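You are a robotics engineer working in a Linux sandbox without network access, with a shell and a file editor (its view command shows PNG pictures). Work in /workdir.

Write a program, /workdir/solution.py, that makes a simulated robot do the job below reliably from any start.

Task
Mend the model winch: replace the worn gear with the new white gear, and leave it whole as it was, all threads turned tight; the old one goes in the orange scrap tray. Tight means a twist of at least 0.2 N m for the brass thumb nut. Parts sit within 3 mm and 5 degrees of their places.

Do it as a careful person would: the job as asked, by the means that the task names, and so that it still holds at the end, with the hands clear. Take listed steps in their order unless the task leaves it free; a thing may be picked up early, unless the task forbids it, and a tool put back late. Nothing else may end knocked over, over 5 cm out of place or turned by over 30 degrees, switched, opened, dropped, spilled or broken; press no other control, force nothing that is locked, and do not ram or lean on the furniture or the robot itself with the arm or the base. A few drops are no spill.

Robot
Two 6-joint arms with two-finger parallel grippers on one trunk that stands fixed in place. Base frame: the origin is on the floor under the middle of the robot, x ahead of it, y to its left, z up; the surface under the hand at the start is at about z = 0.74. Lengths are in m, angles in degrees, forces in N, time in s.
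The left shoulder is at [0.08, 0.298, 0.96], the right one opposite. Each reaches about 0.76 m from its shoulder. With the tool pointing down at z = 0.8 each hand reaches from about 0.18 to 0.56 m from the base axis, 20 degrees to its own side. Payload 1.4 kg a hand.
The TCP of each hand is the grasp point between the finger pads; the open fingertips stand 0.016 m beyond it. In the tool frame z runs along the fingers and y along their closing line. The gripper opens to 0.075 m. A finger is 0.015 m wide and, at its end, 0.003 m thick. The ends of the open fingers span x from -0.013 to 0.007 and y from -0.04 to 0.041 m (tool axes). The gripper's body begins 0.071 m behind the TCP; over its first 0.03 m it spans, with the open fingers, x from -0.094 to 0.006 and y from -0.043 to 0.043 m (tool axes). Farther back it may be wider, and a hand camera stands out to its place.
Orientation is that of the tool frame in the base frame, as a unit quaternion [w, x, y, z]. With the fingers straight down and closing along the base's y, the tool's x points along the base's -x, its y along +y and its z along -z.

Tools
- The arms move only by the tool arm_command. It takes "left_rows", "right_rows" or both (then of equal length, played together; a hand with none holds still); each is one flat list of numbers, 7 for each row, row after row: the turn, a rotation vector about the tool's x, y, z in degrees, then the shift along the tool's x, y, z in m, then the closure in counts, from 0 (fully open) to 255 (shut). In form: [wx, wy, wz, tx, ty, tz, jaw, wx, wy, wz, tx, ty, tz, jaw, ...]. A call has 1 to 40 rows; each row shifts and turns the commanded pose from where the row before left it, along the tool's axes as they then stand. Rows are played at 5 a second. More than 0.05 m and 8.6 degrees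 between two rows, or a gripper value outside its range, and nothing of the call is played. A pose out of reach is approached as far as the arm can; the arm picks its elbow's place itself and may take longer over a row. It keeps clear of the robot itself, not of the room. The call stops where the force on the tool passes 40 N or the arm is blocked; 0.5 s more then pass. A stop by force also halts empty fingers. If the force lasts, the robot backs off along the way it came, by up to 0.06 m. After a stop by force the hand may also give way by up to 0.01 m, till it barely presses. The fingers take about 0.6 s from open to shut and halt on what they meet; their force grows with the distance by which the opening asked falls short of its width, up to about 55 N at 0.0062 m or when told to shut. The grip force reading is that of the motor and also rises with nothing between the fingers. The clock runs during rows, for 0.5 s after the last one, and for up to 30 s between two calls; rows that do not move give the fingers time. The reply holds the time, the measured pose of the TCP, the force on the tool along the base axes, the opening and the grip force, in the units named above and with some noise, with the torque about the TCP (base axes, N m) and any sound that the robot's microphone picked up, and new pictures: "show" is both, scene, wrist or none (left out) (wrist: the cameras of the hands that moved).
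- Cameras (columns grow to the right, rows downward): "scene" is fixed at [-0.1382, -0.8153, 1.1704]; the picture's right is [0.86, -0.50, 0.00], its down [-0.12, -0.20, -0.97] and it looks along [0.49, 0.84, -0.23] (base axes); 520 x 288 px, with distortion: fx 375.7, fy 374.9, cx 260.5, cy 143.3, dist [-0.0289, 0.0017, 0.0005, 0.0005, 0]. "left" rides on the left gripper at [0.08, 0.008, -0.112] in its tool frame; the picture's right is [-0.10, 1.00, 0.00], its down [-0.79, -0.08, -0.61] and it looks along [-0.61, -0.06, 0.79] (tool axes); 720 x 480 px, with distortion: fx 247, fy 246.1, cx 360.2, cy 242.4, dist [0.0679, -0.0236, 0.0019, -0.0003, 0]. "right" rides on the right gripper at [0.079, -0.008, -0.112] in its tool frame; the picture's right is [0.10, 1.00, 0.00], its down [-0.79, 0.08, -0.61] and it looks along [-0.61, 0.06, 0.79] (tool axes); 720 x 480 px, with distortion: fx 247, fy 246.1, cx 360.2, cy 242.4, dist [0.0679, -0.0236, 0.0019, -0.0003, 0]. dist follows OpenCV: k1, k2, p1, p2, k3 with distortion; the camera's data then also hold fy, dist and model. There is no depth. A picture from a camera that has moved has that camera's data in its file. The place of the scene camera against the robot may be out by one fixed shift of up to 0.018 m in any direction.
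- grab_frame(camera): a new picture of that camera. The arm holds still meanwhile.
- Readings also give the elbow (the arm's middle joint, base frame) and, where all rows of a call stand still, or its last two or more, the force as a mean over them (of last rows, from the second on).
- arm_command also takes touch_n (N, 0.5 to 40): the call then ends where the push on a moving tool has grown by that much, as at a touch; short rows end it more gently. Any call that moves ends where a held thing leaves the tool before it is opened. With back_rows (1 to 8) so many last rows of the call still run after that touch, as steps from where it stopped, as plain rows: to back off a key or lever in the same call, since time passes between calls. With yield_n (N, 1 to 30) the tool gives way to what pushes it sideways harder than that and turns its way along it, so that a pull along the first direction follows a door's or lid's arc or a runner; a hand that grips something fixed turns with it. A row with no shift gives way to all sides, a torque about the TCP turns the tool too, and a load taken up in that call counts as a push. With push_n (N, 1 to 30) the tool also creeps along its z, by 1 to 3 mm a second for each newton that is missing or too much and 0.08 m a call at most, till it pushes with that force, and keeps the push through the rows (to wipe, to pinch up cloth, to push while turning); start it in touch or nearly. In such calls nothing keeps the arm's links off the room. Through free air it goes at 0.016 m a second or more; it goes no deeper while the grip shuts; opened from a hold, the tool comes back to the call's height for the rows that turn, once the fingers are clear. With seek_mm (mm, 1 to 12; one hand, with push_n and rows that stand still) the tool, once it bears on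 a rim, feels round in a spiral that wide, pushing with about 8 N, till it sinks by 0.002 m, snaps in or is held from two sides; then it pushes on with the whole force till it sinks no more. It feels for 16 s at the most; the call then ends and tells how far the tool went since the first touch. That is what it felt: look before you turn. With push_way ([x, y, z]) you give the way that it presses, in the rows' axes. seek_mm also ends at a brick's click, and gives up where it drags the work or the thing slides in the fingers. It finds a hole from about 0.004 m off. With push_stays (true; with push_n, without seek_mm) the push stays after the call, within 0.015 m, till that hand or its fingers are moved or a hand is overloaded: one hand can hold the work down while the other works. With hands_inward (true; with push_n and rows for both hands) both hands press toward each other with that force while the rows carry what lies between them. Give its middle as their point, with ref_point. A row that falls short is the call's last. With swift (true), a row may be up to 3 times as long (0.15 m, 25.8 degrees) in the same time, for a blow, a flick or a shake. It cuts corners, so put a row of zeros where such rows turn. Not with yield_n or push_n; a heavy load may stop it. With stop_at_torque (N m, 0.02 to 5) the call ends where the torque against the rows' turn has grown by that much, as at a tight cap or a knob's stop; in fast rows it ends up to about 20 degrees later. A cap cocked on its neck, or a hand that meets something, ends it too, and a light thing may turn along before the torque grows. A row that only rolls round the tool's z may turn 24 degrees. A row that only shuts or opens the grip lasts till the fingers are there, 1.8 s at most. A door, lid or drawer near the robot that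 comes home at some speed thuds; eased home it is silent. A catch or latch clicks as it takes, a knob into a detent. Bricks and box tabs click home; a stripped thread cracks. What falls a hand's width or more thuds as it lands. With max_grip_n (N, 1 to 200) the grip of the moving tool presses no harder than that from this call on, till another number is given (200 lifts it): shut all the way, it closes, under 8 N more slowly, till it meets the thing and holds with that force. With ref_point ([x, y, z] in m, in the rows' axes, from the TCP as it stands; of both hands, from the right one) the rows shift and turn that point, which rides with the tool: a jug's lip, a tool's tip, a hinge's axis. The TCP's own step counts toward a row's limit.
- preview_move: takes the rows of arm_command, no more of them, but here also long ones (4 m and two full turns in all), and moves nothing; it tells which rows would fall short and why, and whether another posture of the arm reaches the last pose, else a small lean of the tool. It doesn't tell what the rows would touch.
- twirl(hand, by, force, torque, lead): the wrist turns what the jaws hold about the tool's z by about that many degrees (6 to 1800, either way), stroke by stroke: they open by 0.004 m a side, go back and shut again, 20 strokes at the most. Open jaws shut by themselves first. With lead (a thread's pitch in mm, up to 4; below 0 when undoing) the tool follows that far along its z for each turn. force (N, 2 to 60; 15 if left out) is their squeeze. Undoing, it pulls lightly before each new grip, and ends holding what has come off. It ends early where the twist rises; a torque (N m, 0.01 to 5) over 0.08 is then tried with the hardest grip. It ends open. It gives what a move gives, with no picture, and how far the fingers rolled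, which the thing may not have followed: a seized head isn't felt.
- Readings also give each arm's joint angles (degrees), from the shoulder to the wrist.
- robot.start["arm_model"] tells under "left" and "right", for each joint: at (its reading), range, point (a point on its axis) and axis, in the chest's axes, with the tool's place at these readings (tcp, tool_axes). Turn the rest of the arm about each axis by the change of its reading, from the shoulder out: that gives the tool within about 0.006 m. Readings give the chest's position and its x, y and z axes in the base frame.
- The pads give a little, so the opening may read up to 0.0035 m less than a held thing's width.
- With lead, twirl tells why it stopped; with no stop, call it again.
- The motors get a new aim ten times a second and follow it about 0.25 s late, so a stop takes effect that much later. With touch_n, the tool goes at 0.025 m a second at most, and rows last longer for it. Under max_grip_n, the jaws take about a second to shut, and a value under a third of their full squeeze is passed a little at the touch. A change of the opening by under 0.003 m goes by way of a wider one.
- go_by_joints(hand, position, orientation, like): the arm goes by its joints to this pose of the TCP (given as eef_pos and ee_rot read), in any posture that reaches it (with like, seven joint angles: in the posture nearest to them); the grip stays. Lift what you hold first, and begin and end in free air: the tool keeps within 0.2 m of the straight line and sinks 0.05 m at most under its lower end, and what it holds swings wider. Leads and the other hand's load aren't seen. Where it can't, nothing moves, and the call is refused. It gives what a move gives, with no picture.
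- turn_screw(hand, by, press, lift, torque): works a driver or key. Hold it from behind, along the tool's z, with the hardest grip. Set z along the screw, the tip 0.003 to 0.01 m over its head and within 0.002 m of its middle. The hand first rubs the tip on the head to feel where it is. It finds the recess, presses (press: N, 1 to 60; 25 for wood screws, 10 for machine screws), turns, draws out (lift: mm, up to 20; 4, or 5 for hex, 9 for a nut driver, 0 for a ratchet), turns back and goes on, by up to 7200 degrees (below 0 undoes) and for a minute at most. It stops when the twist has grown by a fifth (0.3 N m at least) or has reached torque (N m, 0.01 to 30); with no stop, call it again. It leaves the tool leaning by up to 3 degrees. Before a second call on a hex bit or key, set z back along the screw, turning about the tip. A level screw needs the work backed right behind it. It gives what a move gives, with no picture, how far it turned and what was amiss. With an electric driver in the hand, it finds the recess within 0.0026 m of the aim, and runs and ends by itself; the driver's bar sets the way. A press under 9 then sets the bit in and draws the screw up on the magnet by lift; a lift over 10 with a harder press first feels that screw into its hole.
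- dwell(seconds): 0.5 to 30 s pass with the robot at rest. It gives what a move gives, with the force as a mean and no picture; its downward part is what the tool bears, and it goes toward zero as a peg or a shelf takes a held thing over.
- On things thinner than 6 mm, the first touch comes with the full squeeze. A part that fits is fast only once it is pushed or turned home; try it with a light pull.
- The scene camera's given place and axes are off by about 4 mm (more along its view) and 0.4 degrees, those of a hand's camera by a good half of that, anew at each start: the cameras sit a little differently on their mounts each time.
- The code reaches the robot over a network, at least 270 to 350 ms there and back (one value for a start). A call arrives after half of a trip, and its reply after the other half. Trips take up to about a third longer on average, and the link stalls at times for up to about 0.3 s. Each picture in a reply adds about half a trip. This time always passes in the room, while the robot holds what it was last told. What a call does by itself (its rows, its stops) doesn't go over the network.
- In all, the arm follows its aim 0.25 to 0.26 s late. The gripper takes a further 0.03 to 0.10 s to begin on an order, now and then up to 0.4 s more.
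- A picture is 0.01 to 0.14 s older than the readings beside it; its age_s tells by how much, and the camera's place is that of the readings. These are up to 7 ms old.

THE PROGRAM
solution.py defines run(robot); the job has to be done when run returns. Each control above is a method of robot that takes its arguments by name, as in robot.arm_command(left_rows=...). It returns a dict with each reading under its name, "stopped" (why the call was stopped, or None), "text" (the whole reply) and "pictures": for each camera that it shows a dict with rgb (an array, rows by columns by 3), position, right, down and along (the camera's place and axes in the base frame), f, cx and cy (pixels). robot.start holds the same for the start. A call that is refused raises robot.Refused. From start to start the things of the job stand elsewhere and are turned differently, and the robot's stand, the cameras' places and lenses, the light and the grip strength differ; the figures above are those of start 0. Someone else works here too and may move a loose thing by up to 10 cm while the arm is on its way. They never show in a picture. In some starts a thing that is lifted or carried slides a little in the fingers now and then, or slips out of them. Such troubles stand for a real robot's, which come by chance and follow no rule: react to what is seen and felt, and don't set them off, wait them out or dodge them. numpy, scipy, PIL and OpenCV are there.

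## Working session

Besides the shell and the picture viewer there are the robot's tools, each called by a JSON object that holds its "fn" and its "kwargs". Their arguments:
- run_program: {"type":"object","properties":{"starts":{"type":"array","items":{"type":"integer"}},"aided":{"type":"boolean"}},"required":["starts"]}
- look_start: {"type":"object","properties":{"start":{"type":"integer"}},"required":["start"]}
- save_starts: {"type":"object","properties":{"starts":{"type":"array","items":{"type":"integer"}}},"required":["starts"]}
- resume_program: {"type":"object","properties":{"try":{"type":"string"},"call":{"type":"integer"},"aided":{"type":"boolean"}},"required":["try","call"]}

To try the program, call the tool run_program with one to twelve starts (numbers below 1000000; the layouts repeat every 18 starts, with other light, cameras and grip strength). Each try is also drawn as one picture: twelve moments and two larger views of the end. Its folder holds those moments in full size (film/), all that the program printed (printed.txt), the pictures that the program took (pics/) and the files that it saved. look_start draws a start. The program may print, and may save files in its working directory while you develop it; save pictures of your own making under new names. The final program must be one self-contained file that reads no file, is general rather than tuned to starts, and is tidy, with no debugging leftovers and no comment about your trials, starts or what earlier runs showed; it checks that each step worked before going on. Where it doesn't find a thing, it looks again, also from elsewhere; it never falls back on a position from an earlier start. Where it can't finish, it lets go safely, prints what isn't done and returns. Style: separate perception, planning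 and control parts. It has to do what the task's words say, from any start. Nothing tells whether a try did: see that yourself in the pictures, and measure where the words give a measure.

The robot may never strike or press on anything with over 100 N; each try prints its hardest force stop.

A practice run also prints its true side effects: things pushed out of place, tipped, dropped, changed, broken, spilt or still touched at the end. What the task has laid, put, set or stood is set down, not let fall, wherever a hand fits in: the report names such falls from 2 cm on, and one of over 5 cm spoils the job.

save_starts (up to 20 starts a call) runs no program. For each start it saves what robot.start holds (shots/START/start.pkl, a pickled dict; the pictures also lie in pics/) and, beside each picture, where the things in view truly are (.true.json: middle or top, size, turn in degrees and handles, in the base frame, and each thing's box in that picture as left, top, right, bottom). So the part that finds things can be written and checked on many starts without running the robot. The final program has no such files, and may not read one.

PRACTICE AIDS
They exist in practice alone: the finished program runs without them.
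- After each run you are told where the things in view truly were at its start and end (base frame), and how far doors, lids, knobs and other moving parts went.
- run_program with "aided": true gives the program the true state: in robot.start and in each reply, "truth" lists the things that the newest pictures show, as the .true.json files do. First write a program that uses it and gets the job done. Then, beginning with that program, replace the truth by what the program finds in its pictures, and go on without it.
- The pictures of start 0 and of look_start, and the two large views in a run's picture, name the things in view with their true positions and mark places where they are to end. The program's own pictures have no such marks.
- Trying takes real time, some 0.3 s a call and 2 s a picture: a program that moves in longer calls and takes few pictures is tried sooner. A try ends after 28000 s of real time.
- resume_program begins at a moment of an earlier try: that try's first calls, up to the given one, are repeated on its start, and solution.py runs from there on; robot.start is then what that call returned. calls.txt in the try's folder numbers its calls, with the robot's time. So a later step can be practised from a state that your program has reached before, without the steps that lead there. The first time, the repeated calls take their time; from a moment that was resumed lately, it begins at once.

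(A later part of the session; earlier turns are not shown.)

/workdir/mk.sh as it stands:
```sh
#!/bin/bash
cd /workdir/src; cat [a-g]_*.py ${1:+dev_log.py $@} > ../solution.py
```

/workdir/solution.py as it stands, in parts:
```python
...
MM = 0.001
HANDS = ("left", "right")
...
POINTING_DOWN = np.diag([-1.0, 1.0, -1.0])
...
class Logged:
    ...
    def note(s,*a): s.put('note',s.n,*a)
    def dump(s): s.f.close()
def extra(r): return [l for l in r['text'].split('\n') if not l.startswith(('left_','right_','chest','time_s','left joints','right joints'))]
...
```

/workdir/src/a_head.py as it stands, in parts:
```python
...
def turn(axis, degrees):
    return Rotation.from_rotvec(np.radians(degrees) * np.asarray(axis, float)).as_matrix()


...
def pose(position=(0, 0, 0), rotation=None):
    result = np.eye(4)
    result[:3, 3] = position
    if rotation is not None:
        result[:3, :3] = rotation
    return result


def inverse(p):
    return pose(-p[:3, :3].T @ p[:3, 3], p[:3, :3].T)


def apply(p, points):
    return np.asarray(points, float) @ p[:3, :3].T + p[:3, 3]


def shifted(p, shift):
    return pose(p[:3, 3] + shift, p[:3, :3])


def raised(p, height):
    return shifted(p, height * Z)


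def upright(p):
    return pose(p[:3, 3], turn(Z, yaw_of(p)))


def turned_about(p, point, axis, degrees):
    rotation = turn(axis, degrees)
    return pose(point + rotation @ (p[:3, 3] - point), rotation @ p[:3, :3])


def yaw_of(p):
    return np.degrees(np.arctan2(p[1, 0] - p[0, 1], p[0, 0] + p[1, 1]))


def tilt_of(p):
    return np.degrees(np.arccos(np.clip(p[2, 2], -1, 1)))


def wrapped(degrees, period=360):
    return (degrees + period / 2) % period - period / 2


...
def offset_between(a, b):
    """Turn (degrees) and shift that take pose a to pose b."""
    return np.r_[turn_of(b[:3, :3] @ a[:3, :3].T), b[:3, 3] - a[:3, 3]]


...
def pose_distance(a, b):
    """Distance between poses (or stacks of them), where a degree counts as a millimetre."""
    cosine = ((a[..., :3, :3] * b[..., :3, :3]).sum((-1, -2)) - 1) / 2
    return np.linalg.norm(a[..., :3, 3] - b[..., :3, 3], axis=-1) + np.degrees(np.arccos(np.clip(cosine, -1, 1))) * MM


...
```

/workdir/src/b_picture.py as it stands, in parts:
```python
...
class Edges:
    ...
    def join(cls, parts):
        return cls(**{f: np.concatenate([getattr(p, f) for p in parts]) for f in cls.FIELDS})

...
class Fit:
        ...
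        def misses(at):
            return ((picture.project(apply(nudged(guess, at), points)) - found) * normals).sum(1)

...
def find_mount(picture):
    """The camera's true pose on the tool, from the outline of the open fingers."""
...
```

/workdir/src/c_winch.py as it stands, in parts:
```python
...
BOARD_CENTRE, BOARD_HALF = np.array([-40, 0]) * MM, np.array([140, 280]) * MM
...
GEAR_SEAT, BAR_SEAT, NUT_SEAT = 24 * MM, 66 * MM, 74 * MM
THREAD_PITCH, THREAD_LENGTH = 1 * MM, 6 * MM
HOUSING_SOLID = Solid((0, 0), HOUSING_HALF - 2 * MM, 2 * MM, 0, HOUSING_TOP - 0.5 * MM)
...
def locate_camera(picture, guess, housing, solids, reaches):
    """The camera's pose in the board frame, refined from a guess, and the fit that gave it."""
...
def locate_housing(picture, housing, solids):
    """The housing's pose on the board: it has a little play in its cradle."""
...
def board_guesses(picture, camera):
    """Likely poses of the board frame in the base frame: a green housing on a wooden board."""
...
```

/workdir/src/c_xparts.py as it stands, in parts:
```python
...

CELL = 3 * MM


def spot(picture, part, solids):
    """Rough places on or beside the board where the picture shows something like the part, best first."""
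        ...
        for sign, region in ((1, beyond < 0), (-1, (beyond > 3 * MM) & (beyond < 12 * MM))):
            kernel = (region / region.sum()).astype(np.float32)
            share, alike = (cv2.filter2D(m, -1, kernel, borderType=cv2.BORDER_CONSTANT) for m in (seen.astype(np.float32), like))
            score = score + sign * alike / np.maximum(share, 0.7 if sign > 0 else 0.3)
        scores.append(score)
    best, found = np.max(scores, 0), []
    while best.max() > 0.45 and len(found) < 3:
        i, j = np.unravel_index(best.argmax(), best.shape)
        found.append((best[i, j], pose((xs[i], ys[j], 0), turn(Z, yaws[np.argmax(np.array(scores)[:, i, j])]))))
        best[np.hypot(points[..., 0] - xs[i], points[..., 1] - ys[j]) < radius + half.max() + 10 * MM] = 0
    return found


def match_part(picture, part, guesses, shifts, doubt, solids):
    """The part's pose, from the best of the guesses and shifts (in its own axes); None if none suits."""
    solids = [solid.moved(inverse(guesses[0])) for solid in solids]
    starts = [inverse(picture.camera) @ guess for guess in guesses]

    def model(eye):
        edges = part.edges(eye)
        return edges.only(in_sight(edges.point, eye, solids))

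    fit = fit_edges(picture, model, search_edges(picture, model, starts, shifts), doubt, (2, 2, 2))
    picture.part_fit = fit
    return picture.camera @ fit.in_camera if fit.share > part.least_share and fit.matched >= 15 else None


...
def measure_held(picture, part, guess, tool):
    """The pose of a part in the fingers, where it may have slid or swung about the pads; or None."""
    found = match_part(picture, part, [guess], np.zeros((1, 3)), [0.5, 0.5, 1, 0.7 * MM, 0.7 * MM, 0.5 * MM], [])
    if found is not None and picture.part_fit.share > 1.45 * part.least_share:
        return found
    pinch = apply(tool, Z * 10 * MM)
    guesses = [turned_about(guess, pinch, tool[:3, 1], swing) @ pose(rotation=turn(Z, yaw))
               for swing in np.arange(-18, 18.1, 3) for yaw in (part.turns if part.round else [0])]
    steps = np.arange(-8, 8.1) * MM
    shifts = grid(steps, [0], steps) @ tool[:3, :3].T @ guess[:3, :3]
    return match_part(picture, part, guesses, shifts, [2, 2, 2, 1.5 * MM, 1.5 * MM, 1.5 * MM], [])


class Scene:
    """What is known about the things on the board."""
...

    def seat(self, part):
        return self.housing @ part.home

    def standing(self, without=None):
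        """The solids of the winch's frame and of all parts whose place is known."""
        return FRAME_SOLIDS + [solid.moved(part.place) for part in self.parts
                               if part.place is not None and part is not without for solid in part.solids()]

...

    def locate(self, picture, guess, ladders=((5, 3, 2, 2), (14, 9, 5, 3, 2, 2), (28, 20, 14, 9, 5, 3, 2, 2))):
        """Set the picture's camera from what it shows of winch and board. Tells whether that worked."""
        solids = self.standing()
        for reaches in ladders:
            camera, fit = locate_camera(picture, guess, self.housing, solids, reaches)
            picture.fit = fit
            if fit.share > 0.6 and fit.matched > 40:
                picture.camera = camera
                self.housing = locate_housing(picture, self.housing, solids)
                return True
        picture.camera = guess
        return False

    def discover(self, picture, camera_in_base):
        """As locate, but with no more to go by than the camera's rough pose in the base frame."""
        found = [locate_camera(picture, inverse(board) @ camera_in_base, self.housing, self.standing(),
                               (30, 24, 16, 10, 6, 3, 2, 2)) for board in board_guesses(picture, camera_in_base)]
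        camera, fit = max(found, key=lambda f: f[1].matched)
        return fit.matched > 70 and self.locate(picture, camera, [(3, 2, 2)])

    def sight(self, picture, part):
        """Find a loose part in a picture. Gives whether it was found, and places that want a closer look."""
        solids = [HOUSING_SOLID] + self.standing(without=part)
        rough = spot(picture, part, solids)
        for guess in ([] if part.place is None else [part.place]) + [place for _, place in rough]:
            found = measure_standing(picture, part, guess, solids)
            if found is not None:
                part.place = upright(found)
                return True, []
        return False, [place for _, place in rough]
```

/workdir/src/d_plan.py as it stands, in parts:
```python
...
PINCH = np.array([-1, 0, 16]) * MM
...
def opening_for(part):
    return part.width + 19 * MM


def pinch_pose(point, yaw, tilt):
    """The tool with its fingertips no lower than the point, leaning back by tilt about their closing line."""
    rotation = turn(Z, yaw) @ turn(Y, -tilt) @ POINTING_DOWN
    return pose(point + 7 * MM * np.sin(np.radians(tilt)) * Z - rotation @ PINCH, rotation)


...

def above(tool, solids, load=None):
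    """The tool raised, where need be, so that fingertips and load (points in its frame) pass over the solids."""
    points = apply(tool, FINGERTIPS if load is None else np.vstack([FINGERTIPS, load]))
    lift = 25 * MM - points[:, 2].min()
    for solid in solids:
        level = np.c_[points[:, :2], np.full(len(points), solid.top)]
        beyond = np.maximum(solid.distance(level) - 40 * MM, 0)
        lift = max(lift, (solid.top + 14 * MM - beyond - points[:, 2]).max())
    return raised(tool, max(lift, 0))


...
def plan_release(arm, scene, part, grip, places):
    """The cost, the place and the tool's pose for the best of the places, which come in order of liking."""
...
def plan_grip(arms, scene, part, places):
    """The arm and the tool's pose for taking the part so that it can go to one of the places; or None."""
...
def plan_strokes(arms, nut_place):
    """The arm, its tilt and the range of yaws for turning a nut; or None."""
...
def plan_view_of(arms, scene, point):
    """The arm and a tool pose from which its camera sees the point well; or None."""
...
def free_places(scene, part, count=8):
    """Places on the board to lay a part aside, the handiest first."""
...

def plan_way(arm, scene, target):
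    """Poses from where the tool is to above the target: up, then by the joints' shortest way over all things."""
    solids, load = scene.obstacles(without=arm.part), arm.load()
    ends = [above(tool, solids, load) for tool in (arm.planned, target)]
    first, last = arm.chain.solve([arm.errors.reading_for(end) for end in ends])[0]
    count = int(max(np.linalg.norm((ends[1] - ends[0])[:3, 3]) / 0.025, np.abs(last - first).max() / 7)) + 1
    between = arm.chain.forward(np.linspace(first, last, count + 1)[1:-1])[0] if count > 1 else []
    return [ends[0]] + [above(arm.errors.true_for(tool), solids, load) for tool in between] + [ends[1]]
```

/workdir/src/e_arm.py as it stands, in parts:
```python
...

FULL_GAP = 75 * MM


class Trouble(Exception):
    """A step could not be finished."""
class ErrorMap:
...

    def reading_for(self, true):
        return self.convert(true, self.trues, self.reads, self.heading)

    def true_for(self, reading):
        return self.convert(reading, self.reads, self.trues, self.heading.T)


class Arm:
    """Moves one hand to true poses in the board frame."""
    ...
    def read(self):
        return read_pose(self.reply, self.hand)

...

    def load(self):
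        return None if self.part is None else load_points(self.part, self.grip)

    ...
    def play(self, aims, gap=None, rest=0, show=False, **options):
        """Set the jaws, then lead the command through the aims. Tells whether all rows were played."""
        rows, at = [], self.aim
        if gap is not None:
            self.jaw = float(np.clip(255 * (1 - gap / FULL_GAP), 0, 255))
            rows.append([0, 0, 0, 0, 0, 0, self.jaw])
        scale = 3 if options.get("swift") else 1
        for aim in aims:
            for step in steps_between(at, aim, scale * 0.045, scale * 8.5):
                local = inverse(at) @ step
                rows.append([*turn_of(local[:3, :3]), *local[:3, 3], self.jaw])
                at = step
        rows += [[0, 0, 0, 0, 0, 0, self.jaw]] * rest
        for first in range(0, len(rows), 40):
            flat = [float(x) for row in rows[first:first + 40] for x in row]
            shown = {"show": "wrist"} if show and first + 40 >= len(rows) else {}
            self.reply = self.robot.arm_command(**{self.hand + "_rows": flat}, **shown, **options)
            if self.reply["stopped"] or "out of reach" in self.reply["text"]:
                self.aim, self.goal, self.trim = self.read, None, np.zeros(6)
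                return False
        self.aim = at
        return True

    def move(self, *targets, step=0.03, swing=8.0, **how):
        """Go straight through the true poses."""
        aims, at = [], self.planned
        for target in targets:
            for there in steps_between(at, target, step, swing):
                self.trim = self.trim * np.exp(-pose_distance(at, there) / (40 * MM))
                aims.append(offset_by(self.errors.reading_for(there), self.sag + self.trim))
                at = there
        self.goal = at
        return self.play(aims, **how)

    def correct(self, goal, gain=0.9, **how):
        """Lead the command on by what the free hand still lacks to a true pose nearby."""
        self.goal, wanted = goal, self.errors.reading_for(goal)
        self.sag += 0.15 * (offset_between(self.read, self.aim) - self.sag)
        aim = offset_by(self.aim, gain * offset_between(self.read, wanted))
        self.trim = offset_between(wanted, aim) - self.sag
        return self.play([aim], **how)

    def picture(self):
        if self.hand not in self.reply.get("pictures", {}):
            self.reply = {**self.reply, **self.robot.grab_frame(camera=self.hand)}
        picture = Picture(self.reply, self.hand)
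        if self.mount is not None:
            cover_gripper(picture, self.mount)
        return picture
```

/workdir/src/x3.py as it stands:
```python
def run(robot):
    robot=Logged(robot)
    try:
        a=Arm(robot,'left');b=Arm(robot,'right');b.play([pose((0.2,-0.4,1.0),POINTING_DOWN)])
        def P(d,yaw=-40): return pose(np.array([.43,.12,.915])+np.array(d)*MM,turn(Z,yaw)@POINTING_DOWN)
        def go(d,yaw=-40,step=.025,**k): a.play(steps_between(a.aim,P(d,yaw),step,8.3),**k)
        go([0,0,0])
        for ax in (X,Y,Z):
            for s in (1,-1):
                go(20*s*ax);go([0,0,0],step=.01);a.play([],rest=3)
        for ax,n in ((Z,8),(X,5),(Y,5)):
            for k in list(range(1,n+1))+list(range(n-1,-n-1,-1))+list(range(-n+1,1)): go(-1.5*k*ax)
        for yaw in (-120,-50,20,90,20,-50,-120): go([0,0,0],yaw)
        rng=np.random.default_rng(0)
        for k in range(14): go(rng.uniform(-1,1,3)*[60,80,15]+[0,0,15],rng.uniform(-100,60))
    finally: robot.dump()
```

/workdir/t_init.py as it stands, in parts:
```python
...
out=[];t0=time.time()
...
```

```bash
cd /workdir && python3 - <<'EOF'
import re
p='src/c_xparts.py';s=open(p).read()
old=s[s.index("    def locate(self, picture, guess, ladders"):]
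new='''    def locate(self, picture, guess, ladders=((5, 3, 2, 2), (14, 9, 5, 3, 2, 2), (28, 20, 14, 9, 5, 3, 2, 2))):
        """Set the picture's camera from what it shows of winch and board. Tells whether that worked."""
        solids = self.standing()
        for reaches in ladders:
            camera, fit = locate_camera(picture, guess, self.housing, solids, reaches)
            if fit.share > 0.6 and fit.matched > 40:
                picture.camera = camera
                self.housing = locate_housing(picture, self.housing, solids)
                for part in self.parts:
                    if part.mounted:
                        part.place = self.seat(part, part.place[2, 3])
                return True
        picture.camera = guess
        return False

    def discover(self, picture, camera_in_base):
        """As locate, but with no more to go by than the camera's rough pose in the base frame."""
        found = [locate_camera(picture, inverse(board) @ camera_in_base, self.housing, self.standing(),
                               (30, 24, 16, 10, 6, 3, 2, 2)) for board in board_guesses(picture, camera_in_base)]
        camera, fit = max(found, key=lambda f: f[1].matched)
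        return fit.matched > 70 and self.locate(picture, camera, [(3, 2, 2)])

    def leads(self, picture, part):
        """Rough places where the picture may show a loose part."""
        return spot(picture, part, [HOUSING_SOLID] + self.standing(without=part))

    def measure(self, picture, part, guess=None):
        """Set a part's place if the picture shows it, close by, near the guess or its last place. Tells whether so."""
        guess = part.place if guess is None else guess
        if guess is None or np.linalg.norm((picture.camera - guess)[:3, 3]) > SHARP_SIGHT:
            return False
        solids = [HOUSING_SOLID] + self.standing(without=part)
        found = (measure_on_pin if part.mounted else measure_standing)(picture, part, guess, solids)
        if found is not None:
            part.place = self.seat(part, found[2, 3]) if part.mounted else upright(found)
        return found is not None

    def sight(self, picture, part):
        """As measure, but anywhere in the picture."""
        return self.measure(picture, part) or any(self.measure(picture, part, lead) for lead in self.leads(picture, part))
'''
s=s.replace(old,new)
s=s.replace('''    def seat(self, part):
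        return self.housing @ part.home
''','''    def seat(self, part, height=None):
        """A part's place on its pins: home, or with its foot at that height."""
        return raised(self.housing @ part.home, 0 if height is None else height - part.home[2, 3])
''')
s=s.replace("found.append((best[i, j], pose((xs[i], ys[j], 0), turn(Z, yaws[np.argmax(np.array(scores)[:, i, j])]))))","found.append(pose((xs[i], ys[j], 0), turn(Z, yaws[np.argmax(np.array(scores)[:, i, j])])))")
s=s.replace("CELL = 3 * MM\n","CELL = 3 * MM\nSHARP_SIGHT = 0.3\n")
s=s.replace('''def match_part(picture, part, guesses, shifts, doubt, solids):''','''def match_part(picture, part, guesses, shifts, doubt, solids, strictness=1.0):''')
s=s.replace('''    picture.part_fit = fit
    return picture.camera @ fit.in_camera if fit.share > part.least_share and fit.matched >= 15 else None''','''    return picture.camera @ fit.in_camera if fit.share > strictness * part.least_share and fit.matched >= 15 else None''')
s=s.replace('''[0.5, 0.5, 1, 0.7 * MM, 0.7 * MM, 0.5 * MM], [])
    if found is not None and picture.part_fit.share > 1.45 * part.least_share:''','''[0.5, 0.5, 1, 0.7 * MM, 0.7 * MM, 0.5 * MM], [], 1.45)
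    if found is not None:''')
open(p,'w').write(s)

p='src/d_plan.py';s=open(p).read()
s=s.replace('''    lift = 25 * MM - points[:, 2].min()
''','''    off_board = (np.abs(points[:, :2] - BOARD_CENTRE) - BOARD_HALF).max(1)
    lift = (np.clip(off_board, 45 * MM, 120 * MM) - points[:, 2]).max()
''')
s=s.replace('''def above(tool''','''def holding(part, place, grip, like):
    """The tool's pose that holds a part at a place; turned like the given pose if the part is round."""
    tool = place @ grip
    return turned_about(tool, place[:3, 3], Z, yaw_of(like @ inverse(tool))) if part.round else tool


def above(tool''')
s=s.replace('''def plan_way(''','''def tray_places(scene):
    return [scene.tray.place @ pose((x, 0, scene.tray.floor)) for x in (0, -12 * MM, 12 * MM)]


def plan_way(''')
s=s.replace('''    ends = [above(tool, solids, load) for tool in (arm.planned, target)]
''','''
    def clear(tool):
        return raised(above(raised(tool, -arm.errors.doubt(tool)), solids, load), arm.errors.doubt(tool))

    ends = [clear(arm.planned), clear(target)]
''')
s=s.replace("[above(arm.errors.true_for(tool), solids, load) for tool in between]","[clear(arm.errors.true_for(tool)) for tool in between]")
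open(p,'w').write(s)

p='src/e_arm.py';s=open(p).read()
s=s.replace('''    def reading_for(self, true):''','''    def doubt(self, true):
        return min(0.07 * pose_distance(self.trues, true).min(), 20 * MM)

    def reading_for(self, true):''')
s=s.replace('''FULL_GAP = 75 * MM
''','''FULL_GAP = 75 * MM
# Tolerances: sideways, in height, and in degrees.
ROUGH, FINE, EXACT = np.array([(2 * MM, 2.5 * MM, 3), (1 * MM, 1.2 * MM, 2), (0.45 * MM, 0.8 * MM, 1.2)])
''')
old=s[s.index("            if self.reply[\"stopped\"] or"):s.index("    def move(self")]
s=s.replace(old,'''            done = not (self.reply["stopped"] or "out of reach" in self.reply["text"])
            self.aim = at
            if not done:
                self.aim, self.goal, self.trim = self.read, None, np.zeros(6)
                break
        if self.part is not None and aims:
            if not done:
                self.play([], gap=0, rest=2)
            if not self.grips(self.part):
                raise Trouble(f"the {self.let_go().name} slipped out of the fingers")
        return done

    def grips(self, part):
        return abs(self.gap + 1 * MM - part.width) < 5 * MM

    def let_go(self):
        """Note that the hand is empty. Gives the part that it held."""
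        part, self.part = self.part, None
        part.place = upright(self.tool @ inverse(self.grip))
        return part

''')
s=s.replace('''    def picture(self):''','''    def misses(self, goal):
        """How far the fingertips, or the held part's holes, are off: sideways, in height, and in degrees."""
        points = [PINCH] if self.part is None else apply(inverse(self.grip), np.outer(self.part.pins, Y))
        tool = self.tool
        miss = apply(goal, points) - apply(tool, points)
        return np.array([np.hypot(*miss[:, :2].T).max(), np.abs(miss[:, 2]).max(),
                         np.linalg.norm(offset_between(tool, goal)[:3])])

    def settle(self, goal, tolerance, tries=5):
        """Correct until the readings agree with a true pose nearby; more firmly while the joints stick."""
        gain = 0.9
        for _ in range(tries):
            before = (self.misses(goal) / tolerance).max()
            if before < 0.8 or not self.correct(goal, gain):
                break
            stuck = 0.7 < (self.misses(goal) / tolerance).max() / before < 1.1
            gain = min(1.4 * gain, 1.8) if stuck else 0.9

    def picture(self):''')
open(p,'w').write(s)
EOF
cat > src/f_skills.py <<'EOF'
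# ======================================================================================
# Control: looking, carrying and fitting
# ======================================================================================

CARRY_GRIP = 30
PARKING = {"left": (0.2, 0.4, 1.0), "right": (0.2, -0.4, 1.0)}
LOOKOUTS = ((0.30, 0.16, 0), (0.33, 0.16, -35), (0.33, 0.22, 35))
SWEEP = np.array([(-60, 0, 0), (-60, 170, 0), (60, 110, 0), (60, -20, 0), (-60, -170, 0), (60, -150, 0),
                  (-160, -90, 0), (-160, 90, 0), (0, 270, 0), (0, -270, 0)]) * MM


class Worker:
    """Works on the scene with one arm at a time."""

    def __init__(self, robot):
        self.scene = Scene()
        self.arms = [Arm(robot, hand) for hand in HANDS]
        self.views = {}

    def get_bearings(self):
        """Find the cameras' seats on the hands, then the board; from other places if need be."""
        for lookout in (None, *LOOKOUTS):
            board = None
            for arm, side in zip(self.arms, (1, -1)):
                if lookout is not None:
                    x, y, yaw = lookout
                    arm.play([pose((x, side * y, 1.0), turn(Z, side * yaw) @ POINTING_DOWN)], gap=FULL_GAP, rest=1)
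                arm.mount, share = find_mount(arm.picture())
                picture = arm.picture()
                if share > 0.5 and self.scene.discover(picture, arm.read @ arm.mount):
                    self.learn(arm, picture)
                    board = arm.read @ inverse(arm.tool)
            if board is not None:
                for arm in self.arms:
                    if arm.hand not in self.views:
                        arm.errors.learn(arm.read, inverse(board) @ arm.read)
                return
        raise Trouble("the winch is not in sight")

    def learn(self, arm, picture):
        arm.errors.learn(arm.read, picture.camera @ inverse(arm.mount))
        self.views[arm.hand] = picture

    def look(self, arm):
        """Take a picture and learn from it where the hand and its load truly are."""
        picture, part = arm.picture(), arm.part
        if part is not None:
            part.place = arm.tool @ inverse(arm.grip)
        if self.scene.locate(picture, arm.tool @ arm.mount):
            self.learn(arm, picture)
        if part is not None:
            tool = picture.camera @ inverse(arm.mount)
            found = measure_held(picture, part, tool @ inverse(arm.grip), tool)
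            if found is not None:
                arm.grip = inverse(found) @ tool
            part.place = tool @ inverse(arm.grip)
        return picture

    def find(self, part):
        """Look for a loose part: where it was, where pictures hint at it, then all over the board."""
        arms = [arm for arm in self.arms if arm.part is not None] or self.arms
        leads = [] if part.place is None else [part.place]
        leads += [lead for picture in self.views.values() for lead in self.scene.leads(picture, part)]
        sweep, followed = [pose(point) for point in SWEEP], []
        while leads or sweep:
            point = (leads or sweep).pop(0)[:3, 3]
            view = plan_view_of(arms, self.scene, point)
            if view is None or any(np.linalg.norm(point - other) < 25 * MM for other in followed):
                continue
            followed.append(point)
            arm, tool = view
            picture = self.travel(arm, tool, gap=FULL_GAP if arm.part is None else None)
            if self.scene.sight(picture, part):
                return
            if len(followed) < 12:
                leads += self.scene.leads(picture, part)
        raise Trouble(f"the {part.name} is not to be found")

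    def cross(self, arm, target, **how):
        """Rise clear of all things and go over them to above the target."""
        start, *way = plan_way(arm, self.scene, target)
        if start[2, 3] > arm.tool[2, 3] + 2 * MM:
            arm.move(start, step=0.012)
            arm.settle(start, 2 * ROUGH, tries=2)
        if not arm.move(*way, **how):
            raise Trouble(f"the {arm.hand} arm was stopped on its way")

    def park(self, arm):
        if not arm.parked:
            self.cross(arm, arm.errors.true_for(pose(PARKING[arm.hand], POINTING_DOWN)))
            arm.parked = True

    def travel(self, arm, target, gap=None):
        """Go to above the target, with the other arm out of the way, and look."""
        for other in self.arms:
            if other is not arm:
                self.park(other)
        arm.parked = False
        self.cross(arm, target, gap=gap, rest=1, show=True)
        return self.look(arm)

    def align(self, arm, goal, tolerance, watch=None):
        """Bring the tool to goal(), which may change with each picture. Tells whether the watched part was seen."""
        if arm.goal is None or pose_distance(arm.goal, goal()) > 5 * MM:
            arm.move(goal(), step=0.012)
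        for _ in range(4):
            arm.settle(goal(), tolerance)
            picture = self.look(arm)
            seen = watch is None or self.scene.measure(picture, watch)
            if (arm.misses(goal()) < tolerance).all():
                return seen
        if (arm.misses(goal()) > 2 * tolerance).any():
            raise Trouble(f"the {arm.hand} hand does not get to its place")
        return seen

    def reach_for(self, part, places):
        """Bring open fingers round a part, so that it can go to one of the places. Gives the arm."""
        for _ in range(5):
            plan = plan_grip(self.arms, self.scene, part, places)
            if plan is None:
                raise Trouble(f"the {part.name} is out of reach")
            arm, stance = plan
            expected, grip = part.place, inverse(part.place) @ stance

            def at(lift):
                return lambda: raised(holding(part, part.place, grip, stance), lift)

            picture = self.travel(arm, stance, gap=opening_for(part))
            if not part.mounted and not self.scene.sight(picture, part):
                self.find(part)
            elif np.linalg.norm((part.place - expected)[:3, 3]) < 6 * MM:
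                if self.align(arm, at(part.height - part.tip_height + 6 * MM), ROUGH, part) or part.mounted:
                    arm.move(at(3 * MM)(), step=0.008)
                    self.align(arm, at(0), FINE, part)
                    return arm
        raise Trouble(f"the {part.name} does not stay in sight")

    def take(self, part, places):
        """Grip a part and lift it, off its pins if it is on any. Gives the arm."""
        arm = self.reach_for(part, places)
        arm.play([], gap=0, max_grip_n=CARRY_GRIP)
        if not arm.grips(part):
            raise Trouble(f"the fingers missed the {part.name}")
        arm.part, arm.grip = part, inverse(part.place) @ arm.tool
        mounted, part.mounted = part.mounted, False
        self.look(arm)
        start = arm.planned
        if mounted:
            arm.move(raised(start, 12 * MM), step=0.004, rest=2)
            if arm.pull() > 4:
                arm.move(start, step=0.004)
                self.open_up(arm).mounted = True
                raise Trouble(f"the {part.name} does not come off")
        top = raised(start, (part.pin_top - part.place[2, 3] if mounted else 0) + 14 * MM)
        arm.move(top, step=0.006)
        arm.settle(top, 2 * ROUGH, tries=3)
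        self.look(arm)
        return arm

    def lower(self, arm, goal, wiggles):
        """Lower the held part to goal() with a light push, wiggling it if it hangs. Tells whether it got there."""
        arm.move(raised(goal(), -2 * MM), step=0.004, rest=1)
        for push, wiggle in zip((4 * MM, 5.5 * MM, 7 * MM, 7 * MM), (0, *wiggles, None)):
            if arm.tool[2, 3] < goal()[2, 3] + 1.5 * MM or wiggle is None:
                self.look(arm)
                if arm.tool[2, 3] < goal()[2, 3] + 1.2 * MM:
                    return True
            if wiggle is not None:
                arm.move(*wiggled(raised(goal(), -push), wiggle, arm.part), rest=1)
        return False

    def open_up(self, arm):
        """Ease off, open the fingers and draw them up off the part. Gives the part."""
        here = arm.tool
        arm.move(here)
        part = arm.let_go()
        arm.play([], gap=opening_for(part))
        arm.move(raised(here, part.height - part.tip_height + 14 * MM), step=0.008, rest=1, show=True)
        return part

    def set_down(self, arm, places):
        """Carry the held part to one of places() and set it down there."""
        part = arm.part
        _, place, stance = plan_release(arm, self.scene, part, arm.grip, places())
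        if stance is None:
            raise Trouble(f"no place for the {part.name} is in reach")

        def at(lift):
            return lambda: raised(holding(part, place, arm.grip, stance), lift)

        self.travel(arm, stance)
        self.align(arm, at(24 * MM), ROUGH)
        if not self.lower(arm, at(0), (0, 0)):
            raise Trouble(f"the {part.name} does not get down")
        self.open_up(arm)
        part.place[2, 3] = place[2, 3]
        if not self.scene.measure(self.look(arm), part):
            self.find(part)

    def thread(self, arm, height):
        """Lead the held part onto its pins and down until its foot is at that height."""
        part = arm.part
        stance = plan_release(arm, self.scene, part, arm.grip, [self.scene.seat(part, height)])[2]
        if stance is None:
            raise Trouble(f"the place of the {part.name} is out of reach")

        def at(foot):
            return lambda: holding(part, self.scene.seat(part, foot), arm.grip, stance)

        self.travel(arm, stance)
        for _ in range(4):
            self.align(arm, at(part.pin_top + 7 * MM), ROUGH)
            self.align(arm, at(part.pin_top + 2 * MM), EXACT)
            if self.lower(arm, at(part.pin_top - 4 * MM), (3 * MM, 4.5 * MM)):
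                break
        else:
            raise Trouble(f"the {part.name} does not go onto its pins")
        if not self.lower(arm, at(height), (2 * MM, 3 * MM)):
            raise Trouble(f"the {part.name} hangs on its pins")
        self.open_up(arm)
        part.mounted, part.place = True, self.scene.seat(part, height)
        if not self.scene.measure(self.look(arm), part) or abs(part.place[2, 3] - height) > 2 * MM:
            raise Trouble(f"the {part.name} does not sit right")


class NutTurner:
    """Turns a nut about its stud, stroke by stroke. way is 1 to undo it and -1 to do it up."""

    def __init__(self, worker, nut, way):
        plan = plan_strokes(worker.arms, nut.place)
        if plan is None:
            raise Trouble(f"the {nut.name} is out of reach")
        self.worker, self.nut, self.way = worker, nut, way
        self.arm, self.tilt, *ends = plan
        self.first, self.last = ends[::way]
        self.yaw, self.turns = self.first, 0.0
        self.pace = 14 if self.tilt == 0 else 8
        worker.travel(self.arm, self.at(self.first), gap=opening_for(nut))
        worker.align(self.arm, lambda: self.at(self.first, nut.height), ROUGH, nut)

    @property
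    def rise(self):
        return self.nut.place[2, 3] - NUT_SEAT

    def at(self, yaw, lift=0.0):
        return pinch_pose(self.nut.place[:3, 3] + (self.nut.tip_height + lift) * Z, yaw, self.tilt)

    def arc(self, yaw, pace):
        return np.linspace(self.yaw, yaw, int(abs(yaw - self.yaw) / pace) + 2)[1:]

    def wind_back(self):
        """Open the fingers, go back to the start of a stroke, and see how high the nut stands."""
        if self.yaw != self.first:
            self.arm.move(*(self.at(yaw, 4 * MM) for yaw in self.arc(self.first, 1.5 * self.pace)),
                          gap=opening_for(self.nut), swing=25, swift=True)
        self.yaw = self.first
        self.worker.align(self.arm, lambda: self.at(self.first), 1.4 * FINE, self.nut)

    def stroke(self, grip, push=0.0, pace=None, **stops):
        """Grip and turn. Tells whether the stroke went through to its end."""
        start, pace = self.yaw, pace or self.pace
        done = self.arm.move(*(self.at(yaw, (yaw - start) / 360 * THREAD_PITCH - push) for yaw in self.arc(self.last, pace)),
                             gap=0, max_grip_n=grip, swing=25, swift=pace > 8, **stops)
        if not self.arm.grips(self.nut):
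            raise Trouble(f"the fingers slid off the {self.nut.name}")
        middle = (self.first + self.last) / 2
        self.yaw = middle + wrapped(yaw_of(self.arm.tool @ pose(rotation=POINTING_DOWN)) - middle)
        self.turns += abs(self.yaw - start) / 360
        rise = np.clip(self.rise + (self.yaw - start) / 360 * THREAD_PITCH, 0, THREAD_LENGTH)
        self.nut.place = self.worker.scene.seat(self.nut, NUT_SEAT + rise)
        return done

    def leave(self):
        self.arm.move(self.at(self.yaw, self.nut.height + 10 * MM), gap=opening_for(self.nut), step=0.008)


EOF
python3 - <<'EOF'
p='/workdir/src/d_plan.py';s=open(p).read()
s=s.replace('''def plan_way(''','''def wiggled(tool, radius, part):
    """Poses that circle about the tool's pose, with a little twist, and end on it."""
    angles = np.linspace(0, 2 * np.pi, 11) if radius else []
    twist = (2.0 if part.round else 0.4) * radius / MM
    return [shifted(turned_about(tool, tool[:3, 3], Z, twist * np.sin(2 * a)), radius * np.array([np.cos(a), np.sin(a), 0]))
            for a in angles] + [tool]


def plan_way(''')
open(p,'w').write(s)
p='/workdir/src/e_arm.py';s=open(p).read()
s=s.replace('''    def load(self):''','''    def pull(self):
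        """The force with which the tool is held down."""
        return -self.reply[self.hand + "_ft_force"][2]

    def twist(self):
        """The torque on the tool about the upright."""
        return self.reply[self.hand + "_ft_torque"][2]

    def load(self):''')
open(p,'w').write(s)
EOF
cat > src/g_job.py <<'EOF'
# ======================================================================================
# The job
# ======================================================================================

LIGHT_GRIP, HARD_GRIP = 14, 40
SNUG_TWIST, TIGHT_TWIST = 0.1, 0.3


def lay_aside(worker, part):
    if part.mounted or part.place is None:
        worker.set_down(worker.take(part, free_places(worker.scene, part)), lambda: free_places(worker.scene, part))


def unscrew(worker, nut):
    turner = NutTurner(worker, nut, 1)
    turner.wind_back()
    needed = (THREAD_LENGTH - turner.rise) / THREAD_PITCH + 0.5
    while turner.turns < needed or turner.rise < THREAD_LENGTH - 1 * MM:
        if turner.turns > 12:
            raise Trouble(f"the {nut.name} does not rise")
        turner.stroke(HARD_GRIP)
        turner.wind_back()
    turner.leave()


def take_off_nut(worker, nut):
    if nut.mounted:
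        unscrew(worker, nut)
    lay_aside(worker, nut)


def scrap(worker, gear):
    scene = worker.scene
    worker.set_down(worker.take(gear, tray_places(scene)), lambda: tray_places(scene))


def fit(worker, part, height=None):
    height = part.home[2, 3] if height is None else height
    worker.thread(worker.take(part, [worker.scene.seat(part, height)]), height)


def screw_down(worker, nut):
    turner = NutTurner(worker, nut, -1)
    while True:
        turner.wind_back()
        if turner.turns > 12:
            raise Trouble(f"the {nut.name} does not go down")
        if not turner.stroke(LIGHT_GRIP, push=2 * MM, stop_at_torque=SNUG_TWIST) and turner.rise < 1.5 * MM:
            break
    turner.wind_back()
    turner.stroke(HARD_GRIP, pace=1.5, stop_at_torque=TIGHT_TWIST)
    turner.leave()


def put_on_nut(worker, nut):
    if not nut.mounted:
        fit(worker, nut, NUT_SEAT + THREAD_LENGTH)
    screw_down(worker, nut)


def steps_of(scene):
    return [("find the {}", Worker.find, scene.white), ("find the {}", Worker.find, scene.tray),
            *(("take off the {}", take_off_nut, nut) for nut in scene.nuts),
            ("lift off the {}", lay_aside, scene.bar), ("lift off the {}", lay_aside, scene.drum),
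            ("put the {} in the tray", scrap, scene.worn),
            *(("fit the {}", fit, part) for part in (scene.white, scene.drum, scene.bar)),
            *(("screw the {} tight", put_on_nut, nut) for nut in scene.nuts)]


def run(robot):
    worker = Worker(robot)
    steps = steps_of(worker.scene)
    try:
        worker.get_bearings()
        while steps:
            _, step, part = steps[0]
            step(worker, part)
            steps.pop(0)
        print("Done: the winch is whole, with the white gear in it, and the worn gear lies in the tray.")
    except Trouble as trouble:
        print(f"Stopped: {trouble}. Not done:", "; ".join(words.format(part.name) for words, _, part in steps))
        return
    for arm in worker.arms:
        worker.park(arm)
EOF
cat > t_plan.py <<'EOF'
import pickle,json,time,sys,glob
exec(''.join(open(f).read() for f in sorted(glob.glob('src/[a-g]_*.py'))))
np.set_printoptions(precision=1,suppress=True,linewidth=160)
class R: pass
def things(s):
    T={}
    for c in ('left','right','scene'):
        for t in json.load(open(f'shots/{s}/pics/000_{c}.true.json'))['things']:
            if 'centre' in t: T[t['name']]=t
    return T
def desc(tool): return 'y%d t%d'%(yaw_of(tool@pose(rotation=POINTING_DOWN)),round(180-tilt_of(tool)))
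for s in map(int,sys.argv[1:]):
    r=R();r.start=pickle.load(open(f'shots/{s}/start.pkl','rb'));T=things(s);O=np.array(T['winch housing']['centre']);O[2]=.753
    t0=time.time();w=Worker(r);w.get_bearings();sc=w.scene;out=[f'{s} {O[:2].round(3).tolist()} views {[h[0] for h in w.views]}']
    for part,name in ((sc.white,'white gear'),(sc.tray,'orange scrap tray')):
        if name not in T: out.append('NO TRUTH '+name);part.place=pose((.07,-.05,0));continue
        c=np.array(T[name]['centre'])-O;c[2]=0
        L=[l for p in w.views.values() for l in sc.leads(p,part)]
        out.append('%s %s leads %s'%(name[:5],(c[:2]*1e3).round(),[int(np.linalg.norm(l[:3,3]-c)*1e3) for l in L]))
        part.place=pose(c,turn(Z,T[name]['yaw']))
    def use(a):
        for b in w.arms: b.parked=b is not a
    def xfer(part,places,mount=False):
        pl=plan_grip(w.arms,sc,part,places)
        if pl is None: out.append(f'[{part.name[:5]} NONE]');part.mounted=mount;part.place=places[0];return
        a,tool=pl;use(a);c,place,t2=plan_release(a,sc,part,inverse(part.place)@tool,places)
        out.append(f'[{part.name[:5]} {a.hand[0]} {desc(tool)}>{desc(t2)} {(place[:2,3]*1e3).round().astype(int)}]');part.place=place;part.mounted=mount
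    for n in sc.nuts:
        a,tilt,lo,hi=plan_strokes(w.arms,n.place);use(a);out.append(f'<{a.hand[0]} t{tilt} {hi-lo}>')
        n.place=raised(n.place,6*MM);xfer(n,free_places(sc,n))
    xfer(sc.bar,free_places(sc,sc.bar));xfer(sc.drum,free_places(sc,sc.drum));xfer(sc.worn,tray_places(sc))
    for p in (sc.white,sc.drum,sc.bar): xfer(p,[sc.seat(p)],True)
    for n in sc.nuts: xfer(n,[sc.seat(n,.08)],True)
    print(' '.join(out),'%.0fs'%(time.time()-t0),flush=True)
EOF
python3 t_plan.py 0 4 13
```

```text
0 [0.48, 0.135] views ['l', 'r'] white [ 77. -55.] leads [335] orang [ -45. -169.] leads [1, 1] <l t0 230> [first l y-49 t0>y9 t0 [-59 129]] <l t8 225> [secon l y70 t0>y-39 t0 [-123 -119]] [beari l y-89 t0>y-90 t0 [-115    0]] [drum l y-99 t0>y0 t0 [-127  134]] [worn  l y-89 t0>y-139 t0 [ -45 -169]] [white l y-6 t24>y-59 t24 [-1 16]] [drum l y0 t0>y-99 t0 [ -1 -17]] [beari l y-90 t0>y-89 t0 [-1  0]] [first l y9 t0>y-49 t0 [-1 62]] [secon l y-40 t0>y70 t0 [ -1 -62]] 4s
4 [0.53, 0.135] views ['l', 'r'] white [-87. -75.] leads [1, 274, 365, 1, 197] orang [  15. -200.] leads [3, 0] <l t8 190> [first l y-10 t16>y0 t16 [-35 129]] <l t32 135> [secon l y-20 t24>y-39 t24 [ -67 -143]] [beari l y-90 t24>y-90 t24 [-90 166]] [drum l y-70 t24>y-40 t24 [-134 -138]] [worn  l y-20 t32>y-39 t32 [  15 -188]] [white l y-31 t16>y-50 t16 [ 0 16]] [drum l y-40 t24>y-70 t24 [  0 -16]] [beari l y-90 t24>y-90 t24 [0 0]] [first l y0 t16>y-10 t16 [ 0 62]] [secon l y-40 t24>y-20 t24 [  0 -62]] 5s
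13 [0.43, -0.015] views ['l', 'r'] white [-128.   -6.] leads [2, 1, 443, 150] orang [-142. -163.] leads [0, 0] <l t0 230> [first l y-29 t8>y-40 t8 [-35 129]] <r t0 230> [secon r y30 t0>y0 t0 [ -43 -135]] [beari r y90 t16>y89 t16 [-138  174]] [drum r y110 t0>y9 t0 [ -55 -202]] [worn  r y70 t8>y26 t8 [-142 -163]] [white r y48 t8>y70 t8 [ 0 17]] [drum r y9 t0>y110 t0 [  0 -16]] [beari r y89 t16>y90 t16 [0 0]] [first l y-40 t8>y-29 t8 [ 0 62]] [secon r y0 t0>y30 t0 [  0 -62]] 4s
```

```bash
cd /workdir && (python3 t_plan.py $(seq 1 3) $(seq 5 12) 14 15 16 17 > o1.txt 2>&1 &  python3 t_plan.py $(seq 18 53) > o2.txt 2>&1; wait); sed -e 's/leads \[[^]]*\]//g' -e 's/\[first[^]]*\]*//g;s/\[secon[^]]*\]*//g' o1.txt | cut -c1-420; grep -c . o2.txt; grep -E "NONE|NO TRUTH|Trace|Error" o2.txt | cut -c1-200; cut -d' ' -f1-6 o2.txt | grep -v "'l', 'r'"
```

```text
1 [0.48, 0.135] views ['l', 'r'] white [-131.  -12.]  orang [ -10. -178.]  <l t0 235>  <l t8 225>  [beari l y-89 t0>y-90 t0 [-90 166]] [drum l y-99 t0>y-50 t0 [-111 -162]] [worn  l y-49 t16>y-40 t16 [ -12 -166]] [white l y-26 t0>y-89 t0 [-1 16]] [drum l y-50 t0>y-99 t0 [ -1 -17]] [beari l y-90 t0>y-89 t0 [-1  0]]   4s
2 [0.48, 0.135] views ['l', 'r'] white [-104. -116.]  orang [  -4. -168.]  <l t0 230>  <l t8 225>  [beari l y-90 t0>y-90 t0 [-90 166]] [drum l y-70 t8>y-50 t8 [-119 -194]] [worn  l y-60 t16>y-36 t16 [ -16 -167]] [white l y-41 t0>y-90 t0 [ 0 16]] [drum l y-50 t8>y-70 t8 [  0 -16]] [beari l y-90 t0>y-90 t0 [0 0]]   4s
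3 [0.48, 0.185] views ['l', 'r'] white [-153. -158.]  orang [ -22. -167.]  <l t0 230>  <l t0 235>  [beari l y-90 t0>y-90 t0 [-115    0]] [drum l y-80 t0>y0 t0 [-127  134]] [worn  l y-80 t8>y-39 t8 [ -22 -167]] [white l y-40 t0>y-90 t0 [ 0 16]] [drum l y0 t0>y-80 t0 [  0 -16]] [beari l y-90 t0>y-90 t0 [0 0]]   4s
5 [0.43, 0.035] views ['l', 'r'] white [-133.    1.]  orang [  -9. -185.]  <l t0 235>  <r t0 230>  [beari l y-89 t0>y-90 t0 [-90 166]] [drum l y-69 t8>y-60 t8 [-127 -154]] [worn  r y60 t16>y19 t16 [  -9 -185]] [white l y-45 t0>y-89 t0 [-1 17]] [drum l y-60 t8>y-69 t8 [ -1 -16]] [beari l y-90 t0>y-89 t0 [-1  0]]   4s
6 [0.43, 0.085] views ['l', 'r'] white [-176. -103.]  orang [  -2. -159.]  <l t0 230>  <l t8 220>  [beari l y-89 t0>y-90 t0 [-115    0]] [drum l y-79 t0>y-60 t0 [-127 -162]] [worn  l y-49 t16>y-44 t16 [ -12 -152]] [white l y-53 t0>y-89 t0 [-1 16]] [drum l y-60 t0>y-79 t0 [  0 -17]] [beari l y-90 t0>y-89 t0 [0 0]]   4s
7 [0.53, 0.185] views ['l', 'r'] white [-102.    4.]  orang [ -89. -182.]  <l t8 225>  <l t16 170>  [beari l y89 t0>y89 t0 [-90 166]] [drum l y-60 t16>y9 t16 [-15 198]] [worn  l y89 t0>y56 t0 [ -89 -182]] [white l y-16 t0>y90 t0 [ 0 16]] [drum l y9 t16>y-60 t16 [  0 -16]] [beari l y89 t0>y89 t0 [0 0]]   4s
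8 [0.43, 0.085] views ['l', 'r'] white [ 75. -46.]  orang [  19. -178.]  <l t0 235>  <l t8 225>  [beari l y-89 t0>y-90 t0 [-115    0]] [drum l y-79 t0>y-60 t0 [-134 -130]] [worn  l y-59 t24>y-47 t24 [  19 -178]] [white l y-1 t24>y-59 t24 [-1 17]] [drum l y-60 t0>y-79 t0 [ -1 -16]] [beari l y-90 t0>y-89 t0 [-1  1]]   4s
9 [0.48, 0.135] views ['l', 'r'] white [-122.  -81.]  orang [  48. -145.]  <l t0 235>  <l t8 225>  [beari l y-90 t0>y-90 t0 [-90 166]] [drum l y-90 t0>y-50 t0 [-127 -162]] [worn  l y-60 t24>y-29 t24 [  48 -145]] [white l y-39 t0>y-89 t0 [ 0 16]] [drum l y-50 t0>y-90 t0 [  0 -16]] [beari l y-90 t0>y-90 t0 [0 0]]   4s
10 [0.43, 0.035] views ['l', 'r'] white [-165.  -72.]  orang [  -7. -183.]  <l t0 230>  <r t0 230>  [beari l y-89 t0>y-90 t0 [-115    0]] [drum l y-99 t0>y-30 t0 [-127  134]] [worn  r y60 t16>y25 t16 [  -7 -183]] [white l y-62 t0>y-89 t0 [-1 17]] [drum l y-30 t0>y-99 t0 [ -1 -16]] [beari l y-90 t0>y-89 t0 [-1  0]]   4s
11 [0.38, 0.085] views ['l', 'r'] white [-100.    1.]  orang [ -23. -133.]  <l t0 235>  <l t0 230>  [beari l y-90 t0>y-90 t0 [-90 166]] [drum l y-80 t0>y-60 t0 [-127 -162]] [worn  l y-70 t8>y-47 t8 [ -23 -133]] [white l y-42 t0>y-90 t0 [-1 17]] [drum l y-60 t0>y-80 t0 [ -1 -16]] [beari l y-90 t0>y-90 t0 [-1  0]]   4s
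12 [0.38, 0.135] views ['l', 'r'] white [-151.  -85.]  orang [  16. -181.]  <l t0 235>  <l t0 235>  [beari l y-89 t0>y-90 t0 [-90 166]] [drum l y-79 t0>y-60 t0 [-127 -162]] [worn  l y-69 t8>y-51 t8 [  16 -181]] [white l y-49 t0>y-89 t0 [-1 17]] [drum l y-60 t0>y-79 t0 [ -1 -16]] [beari l y-90 t0>y-89 t0 [-1  0]]   3s
14 [0.48, 0.135] views ['l', 'r'] white [ 22. 134.]  orang [ -28. -160.]  <l t0 230>  <l t8 220>  [beari l y-90 t0>y-90 t0 [-115    0]] [drum l y69 t0>y0 t0 [-127  134]] [worn  l y-50 t16>y-39 t16 [ -28 -160]] [white l y-3 t8>y59 t8 [-1 16]] [drum l y0 t0>y69 t0 [ -1 -17]] [beari l y-90 t0>y-90 t0 [-1  0]]   4s
15 [0.43, 0.035] views ['l', 'r'] white [ -75. -167.]  orang [  15. -200.]  <l t0 230>  <l t8 225>  [beari l y-90 t0>y-90 t0 [-115    0]] [drum l y-100 t0>y-30 t0 [-127  134]] [worn  r y59 t16>y19 t16 [  15 -200]] [white l y-61 t16>y-50 t16 [-1 17]] [drum l y-30 t0>y-100 t0 [ -1 -16]] [beari l y-90 t0>y-90 t0 [-1  0]]   4s
16 [0.48, 0.185] views ['l', 'r'] white [-71. 126.]  orang [ -22. -192.]  <l t0 235>  <l t0 230>  [beari l y-90 t0>y-90 t0 [-115    0]] [drum l y-80 t0>y-40 t0 [-134 -154]] [worn  l y-60 t16>y-34 t16 [ -22 -192]] [white l y1 t0>y-90 t0 [ 0 16]] [drum l y-40 t0>y-80 t0 [  0 -16]] [beari l y-90 t0>y-90 t0 [0 0]]   4s
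17 [0.48, -0.015] views ['l', 'r'] white [-135. -227.]  orang [  15. -200.]  <l t8 220>  <r t8 225>  [beari r y90 t16>y89 t16 [-115    0]] [drum r y60 t16>y29 t16 [-134 -130]] [worn  r y60 t16>y9 t16 [  15 -200]] [white r y12 t16>y60 t16 [ 0 16]] [drum r y30 t16>y60 t16 [  0 -17]] [beari r y89 t16>y90 t16 [0 0]]   5s
36
```

```bash
cd /workdir && mkdir -p old && mv src/x1.py src/x2.py src/x3.py old/ && cat > src/dev_trace.py <<'EOF'

import time as _time, traceback as _tb
REPLAY=None
_T={'f':None,'r':None,'d':0,'t':0}
TRUE_NAME={'first thumb nut':'brass thumb nut','second thumb nut':'brass thumb nut','drum':'winch drum','scrap tray':'orange scrap tray'}
def tyaw(t): return yaw_of(t@pose(rotation=POINTING_DOWN))
def tr(*a):
    _T['f'].write('%d %.0fs %s%s\n'%(_T['r'].n,_T['t'],' '*_T['d'],' '.join(str(x) for x in a)));_T['f'].flush()
def mm(p): return '(%.1f %.1f %.1f)'%tuple(p[:3,3]*1e3) if p is not None else None
def _wrap(cls,name,enter=None,leave=None):
    f=getattr(cls,name)
    def g(s,*a,**k):
        if enter: tr(name,enter(s,*a,**k))
        _T['d']+=bool(enter)
        try: out=f(s,*a,**k)
        except Trouble as t:
            if not getattr(t,'told',0): t.told=1;tr('TROUBLE',t);print('TROUBLE',_T['r'].n,t)
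            raise
        finally: _T['d']-=bool(enter)
        if leave: tr('=',name,leave(s,out,*a,**k))
        return out
    setattr(cls,name,g)
def _tru(arm,part):
    T=arm.reply.get('truth') or []
    for t in T:
        if t['name']=='winch repair board' and 'centre' in t: _T['O']=np.array([t['centre'][0]+.04,t['centre'][1],.753])
    c=[((np.array(t['centre'])-_T['O']-part.height/2*Z)*1e3,t) for t in T if t['name']==TRUE_NAME.get(part.name,part.name) and 'centre' in t and 'O' in _T]
    if not c or part.place is None: return ''
    c,t=min(c,key=lambda c:np.linalg.norm(c[0]-part.place[:3,3]*1e3));return 'true(%.0f %.0f %.0f y%.0f t%.0f)'%(*c,t['yaw'],t['tilt'])
def _st(arm):
    t=arm.tool;r=arm.reply
    return '%s %s y%.0f t%.0f gap %.1f F%s M%.2f'%(arm.hand[0],mm(t),tyaw(t),180-tilt_of(t),arm.gap*1e3,r[arm.hand+'_ft_force'],arm.twist())
def _pt(arm,part): return '%s %s y%.1f t%.1f %s'%(part.name[:6],mm(part.place),yaw_of(part.place),tilt_of(part.place),_tru(arm,part)) if part.place is not None else part.name+' ?'
_lc=locate_camera
def locate_camera(p,*a):
    c,f=_lc(p,*a);p.fit=f;return c,f
_fe=fit_edges
def fit_edges(p,*a):
    f=_fe(p,*a);p.last=f;return f
_look=Worker.look
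def look(s,arm):
    b=arm.tool;p=_look(s,arm);_T['arm']=arm;_T['t']=arm.reply['time_s']
    _T['r'].note('look',p.camera@inverse(arm.mount),arm.mount,arm.hand,{q.name:(q.place,q.mounted) for q in s.scene.parts},s.scene.housing,arm.part and arm.part.name,arm.grip)
    o=offset_between(b,arm.tool)
    tr('look',_st(arm),'fit %d/%d'%(p.fit.matched,p.fit.expected),'' if s.views.get(arm.hand) is p else 'UNLOCATED','jump %.1fmm %.1fd'%(np.linalg.norm(o[3:])*1e3,np.linalg.norm(o[:3])),*([_pt(arm,arm.part),'%d/%d'%(p.last.matched,p.last.expected)] if arm.part else []))
    return p
Worker.look=look
_play=Arm.play
def play(s,aims,*a,**k):
    try: return _play(s,aims,*a,**k)
    finally:
        _T['t']=s.reply['time_s'];e=[x for x in extra(s.reply) if x.strip() and 'picture' not in x]
        if e: tr('REPLY',_st(s),' | '.join(e)[:300])
Arm.play=play
_wrap(Scene,'measure',leave=lambda s,o,p,part,g=None:('%s %s %d/%d'%(o,_pt(_T['arm'],part),p.last.matched,p.last.expected)))
_wrap(Worker,'find',lambda s,p:p.name)
_wrap(Worker,'park',leave=None)
_wrap(Worker,'travel',lambda s,a,t,**k:'%s %s y%.0f t%.0f'%(a.hand,mm(t),tyaw(t),180-tilt_of(t)))
_wrap(Worker,'align',leave=lambda s,o,a,g,t,w=None:'%s of %s'%(a.misses(g())*[1e3,1e3,1],t*[1e3,1e3,1]))
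_wrap(Worker,'take',lambda s,p,pl:p.name)
_wrap(Worker,'lower',lambda s,a,g,w:mm(g()),lambda s,o,a,*_:'%s %s'%(o,_st(a)))
_wrap(Worker,'set_down',lambda s,a,*_:a.part.name)
_wrap(Worker,'thread',lambda s,a,*_:a.part.name)
_wrap(NutTurner,'__init__',lambda s,w,n,way:'%s %d'%(n.name,way),lambda s,o,*_:'%s tilt %d %d..%d'%(s.arm.hand,s.tilt,s.first,s.last))
_wrap(NutTurner,'stroke',leave=lambda s,o,*a,**k:'%s turns %.2f rise %.1f %s'%(o,s.turns,s.rise*1e3,_st(s.arm)))
_run=run
def run(robot):
    robot=Logged(robot,REPLAY);_T['r']=robot;_T['f']=open('trace.txt','w');t0=_time.time()
    try: _run(robot)
    finally: robot.dump();print('calls',robot.n,'robot time',_T['t'],'real %.0f cpu %.0f'%(_time.time()-t0,_time.process_time()))
EOF
./mk.sh dev_trace.py && python3 -c "exec(open('solution.py').read())"
```

```text
(no output)
```

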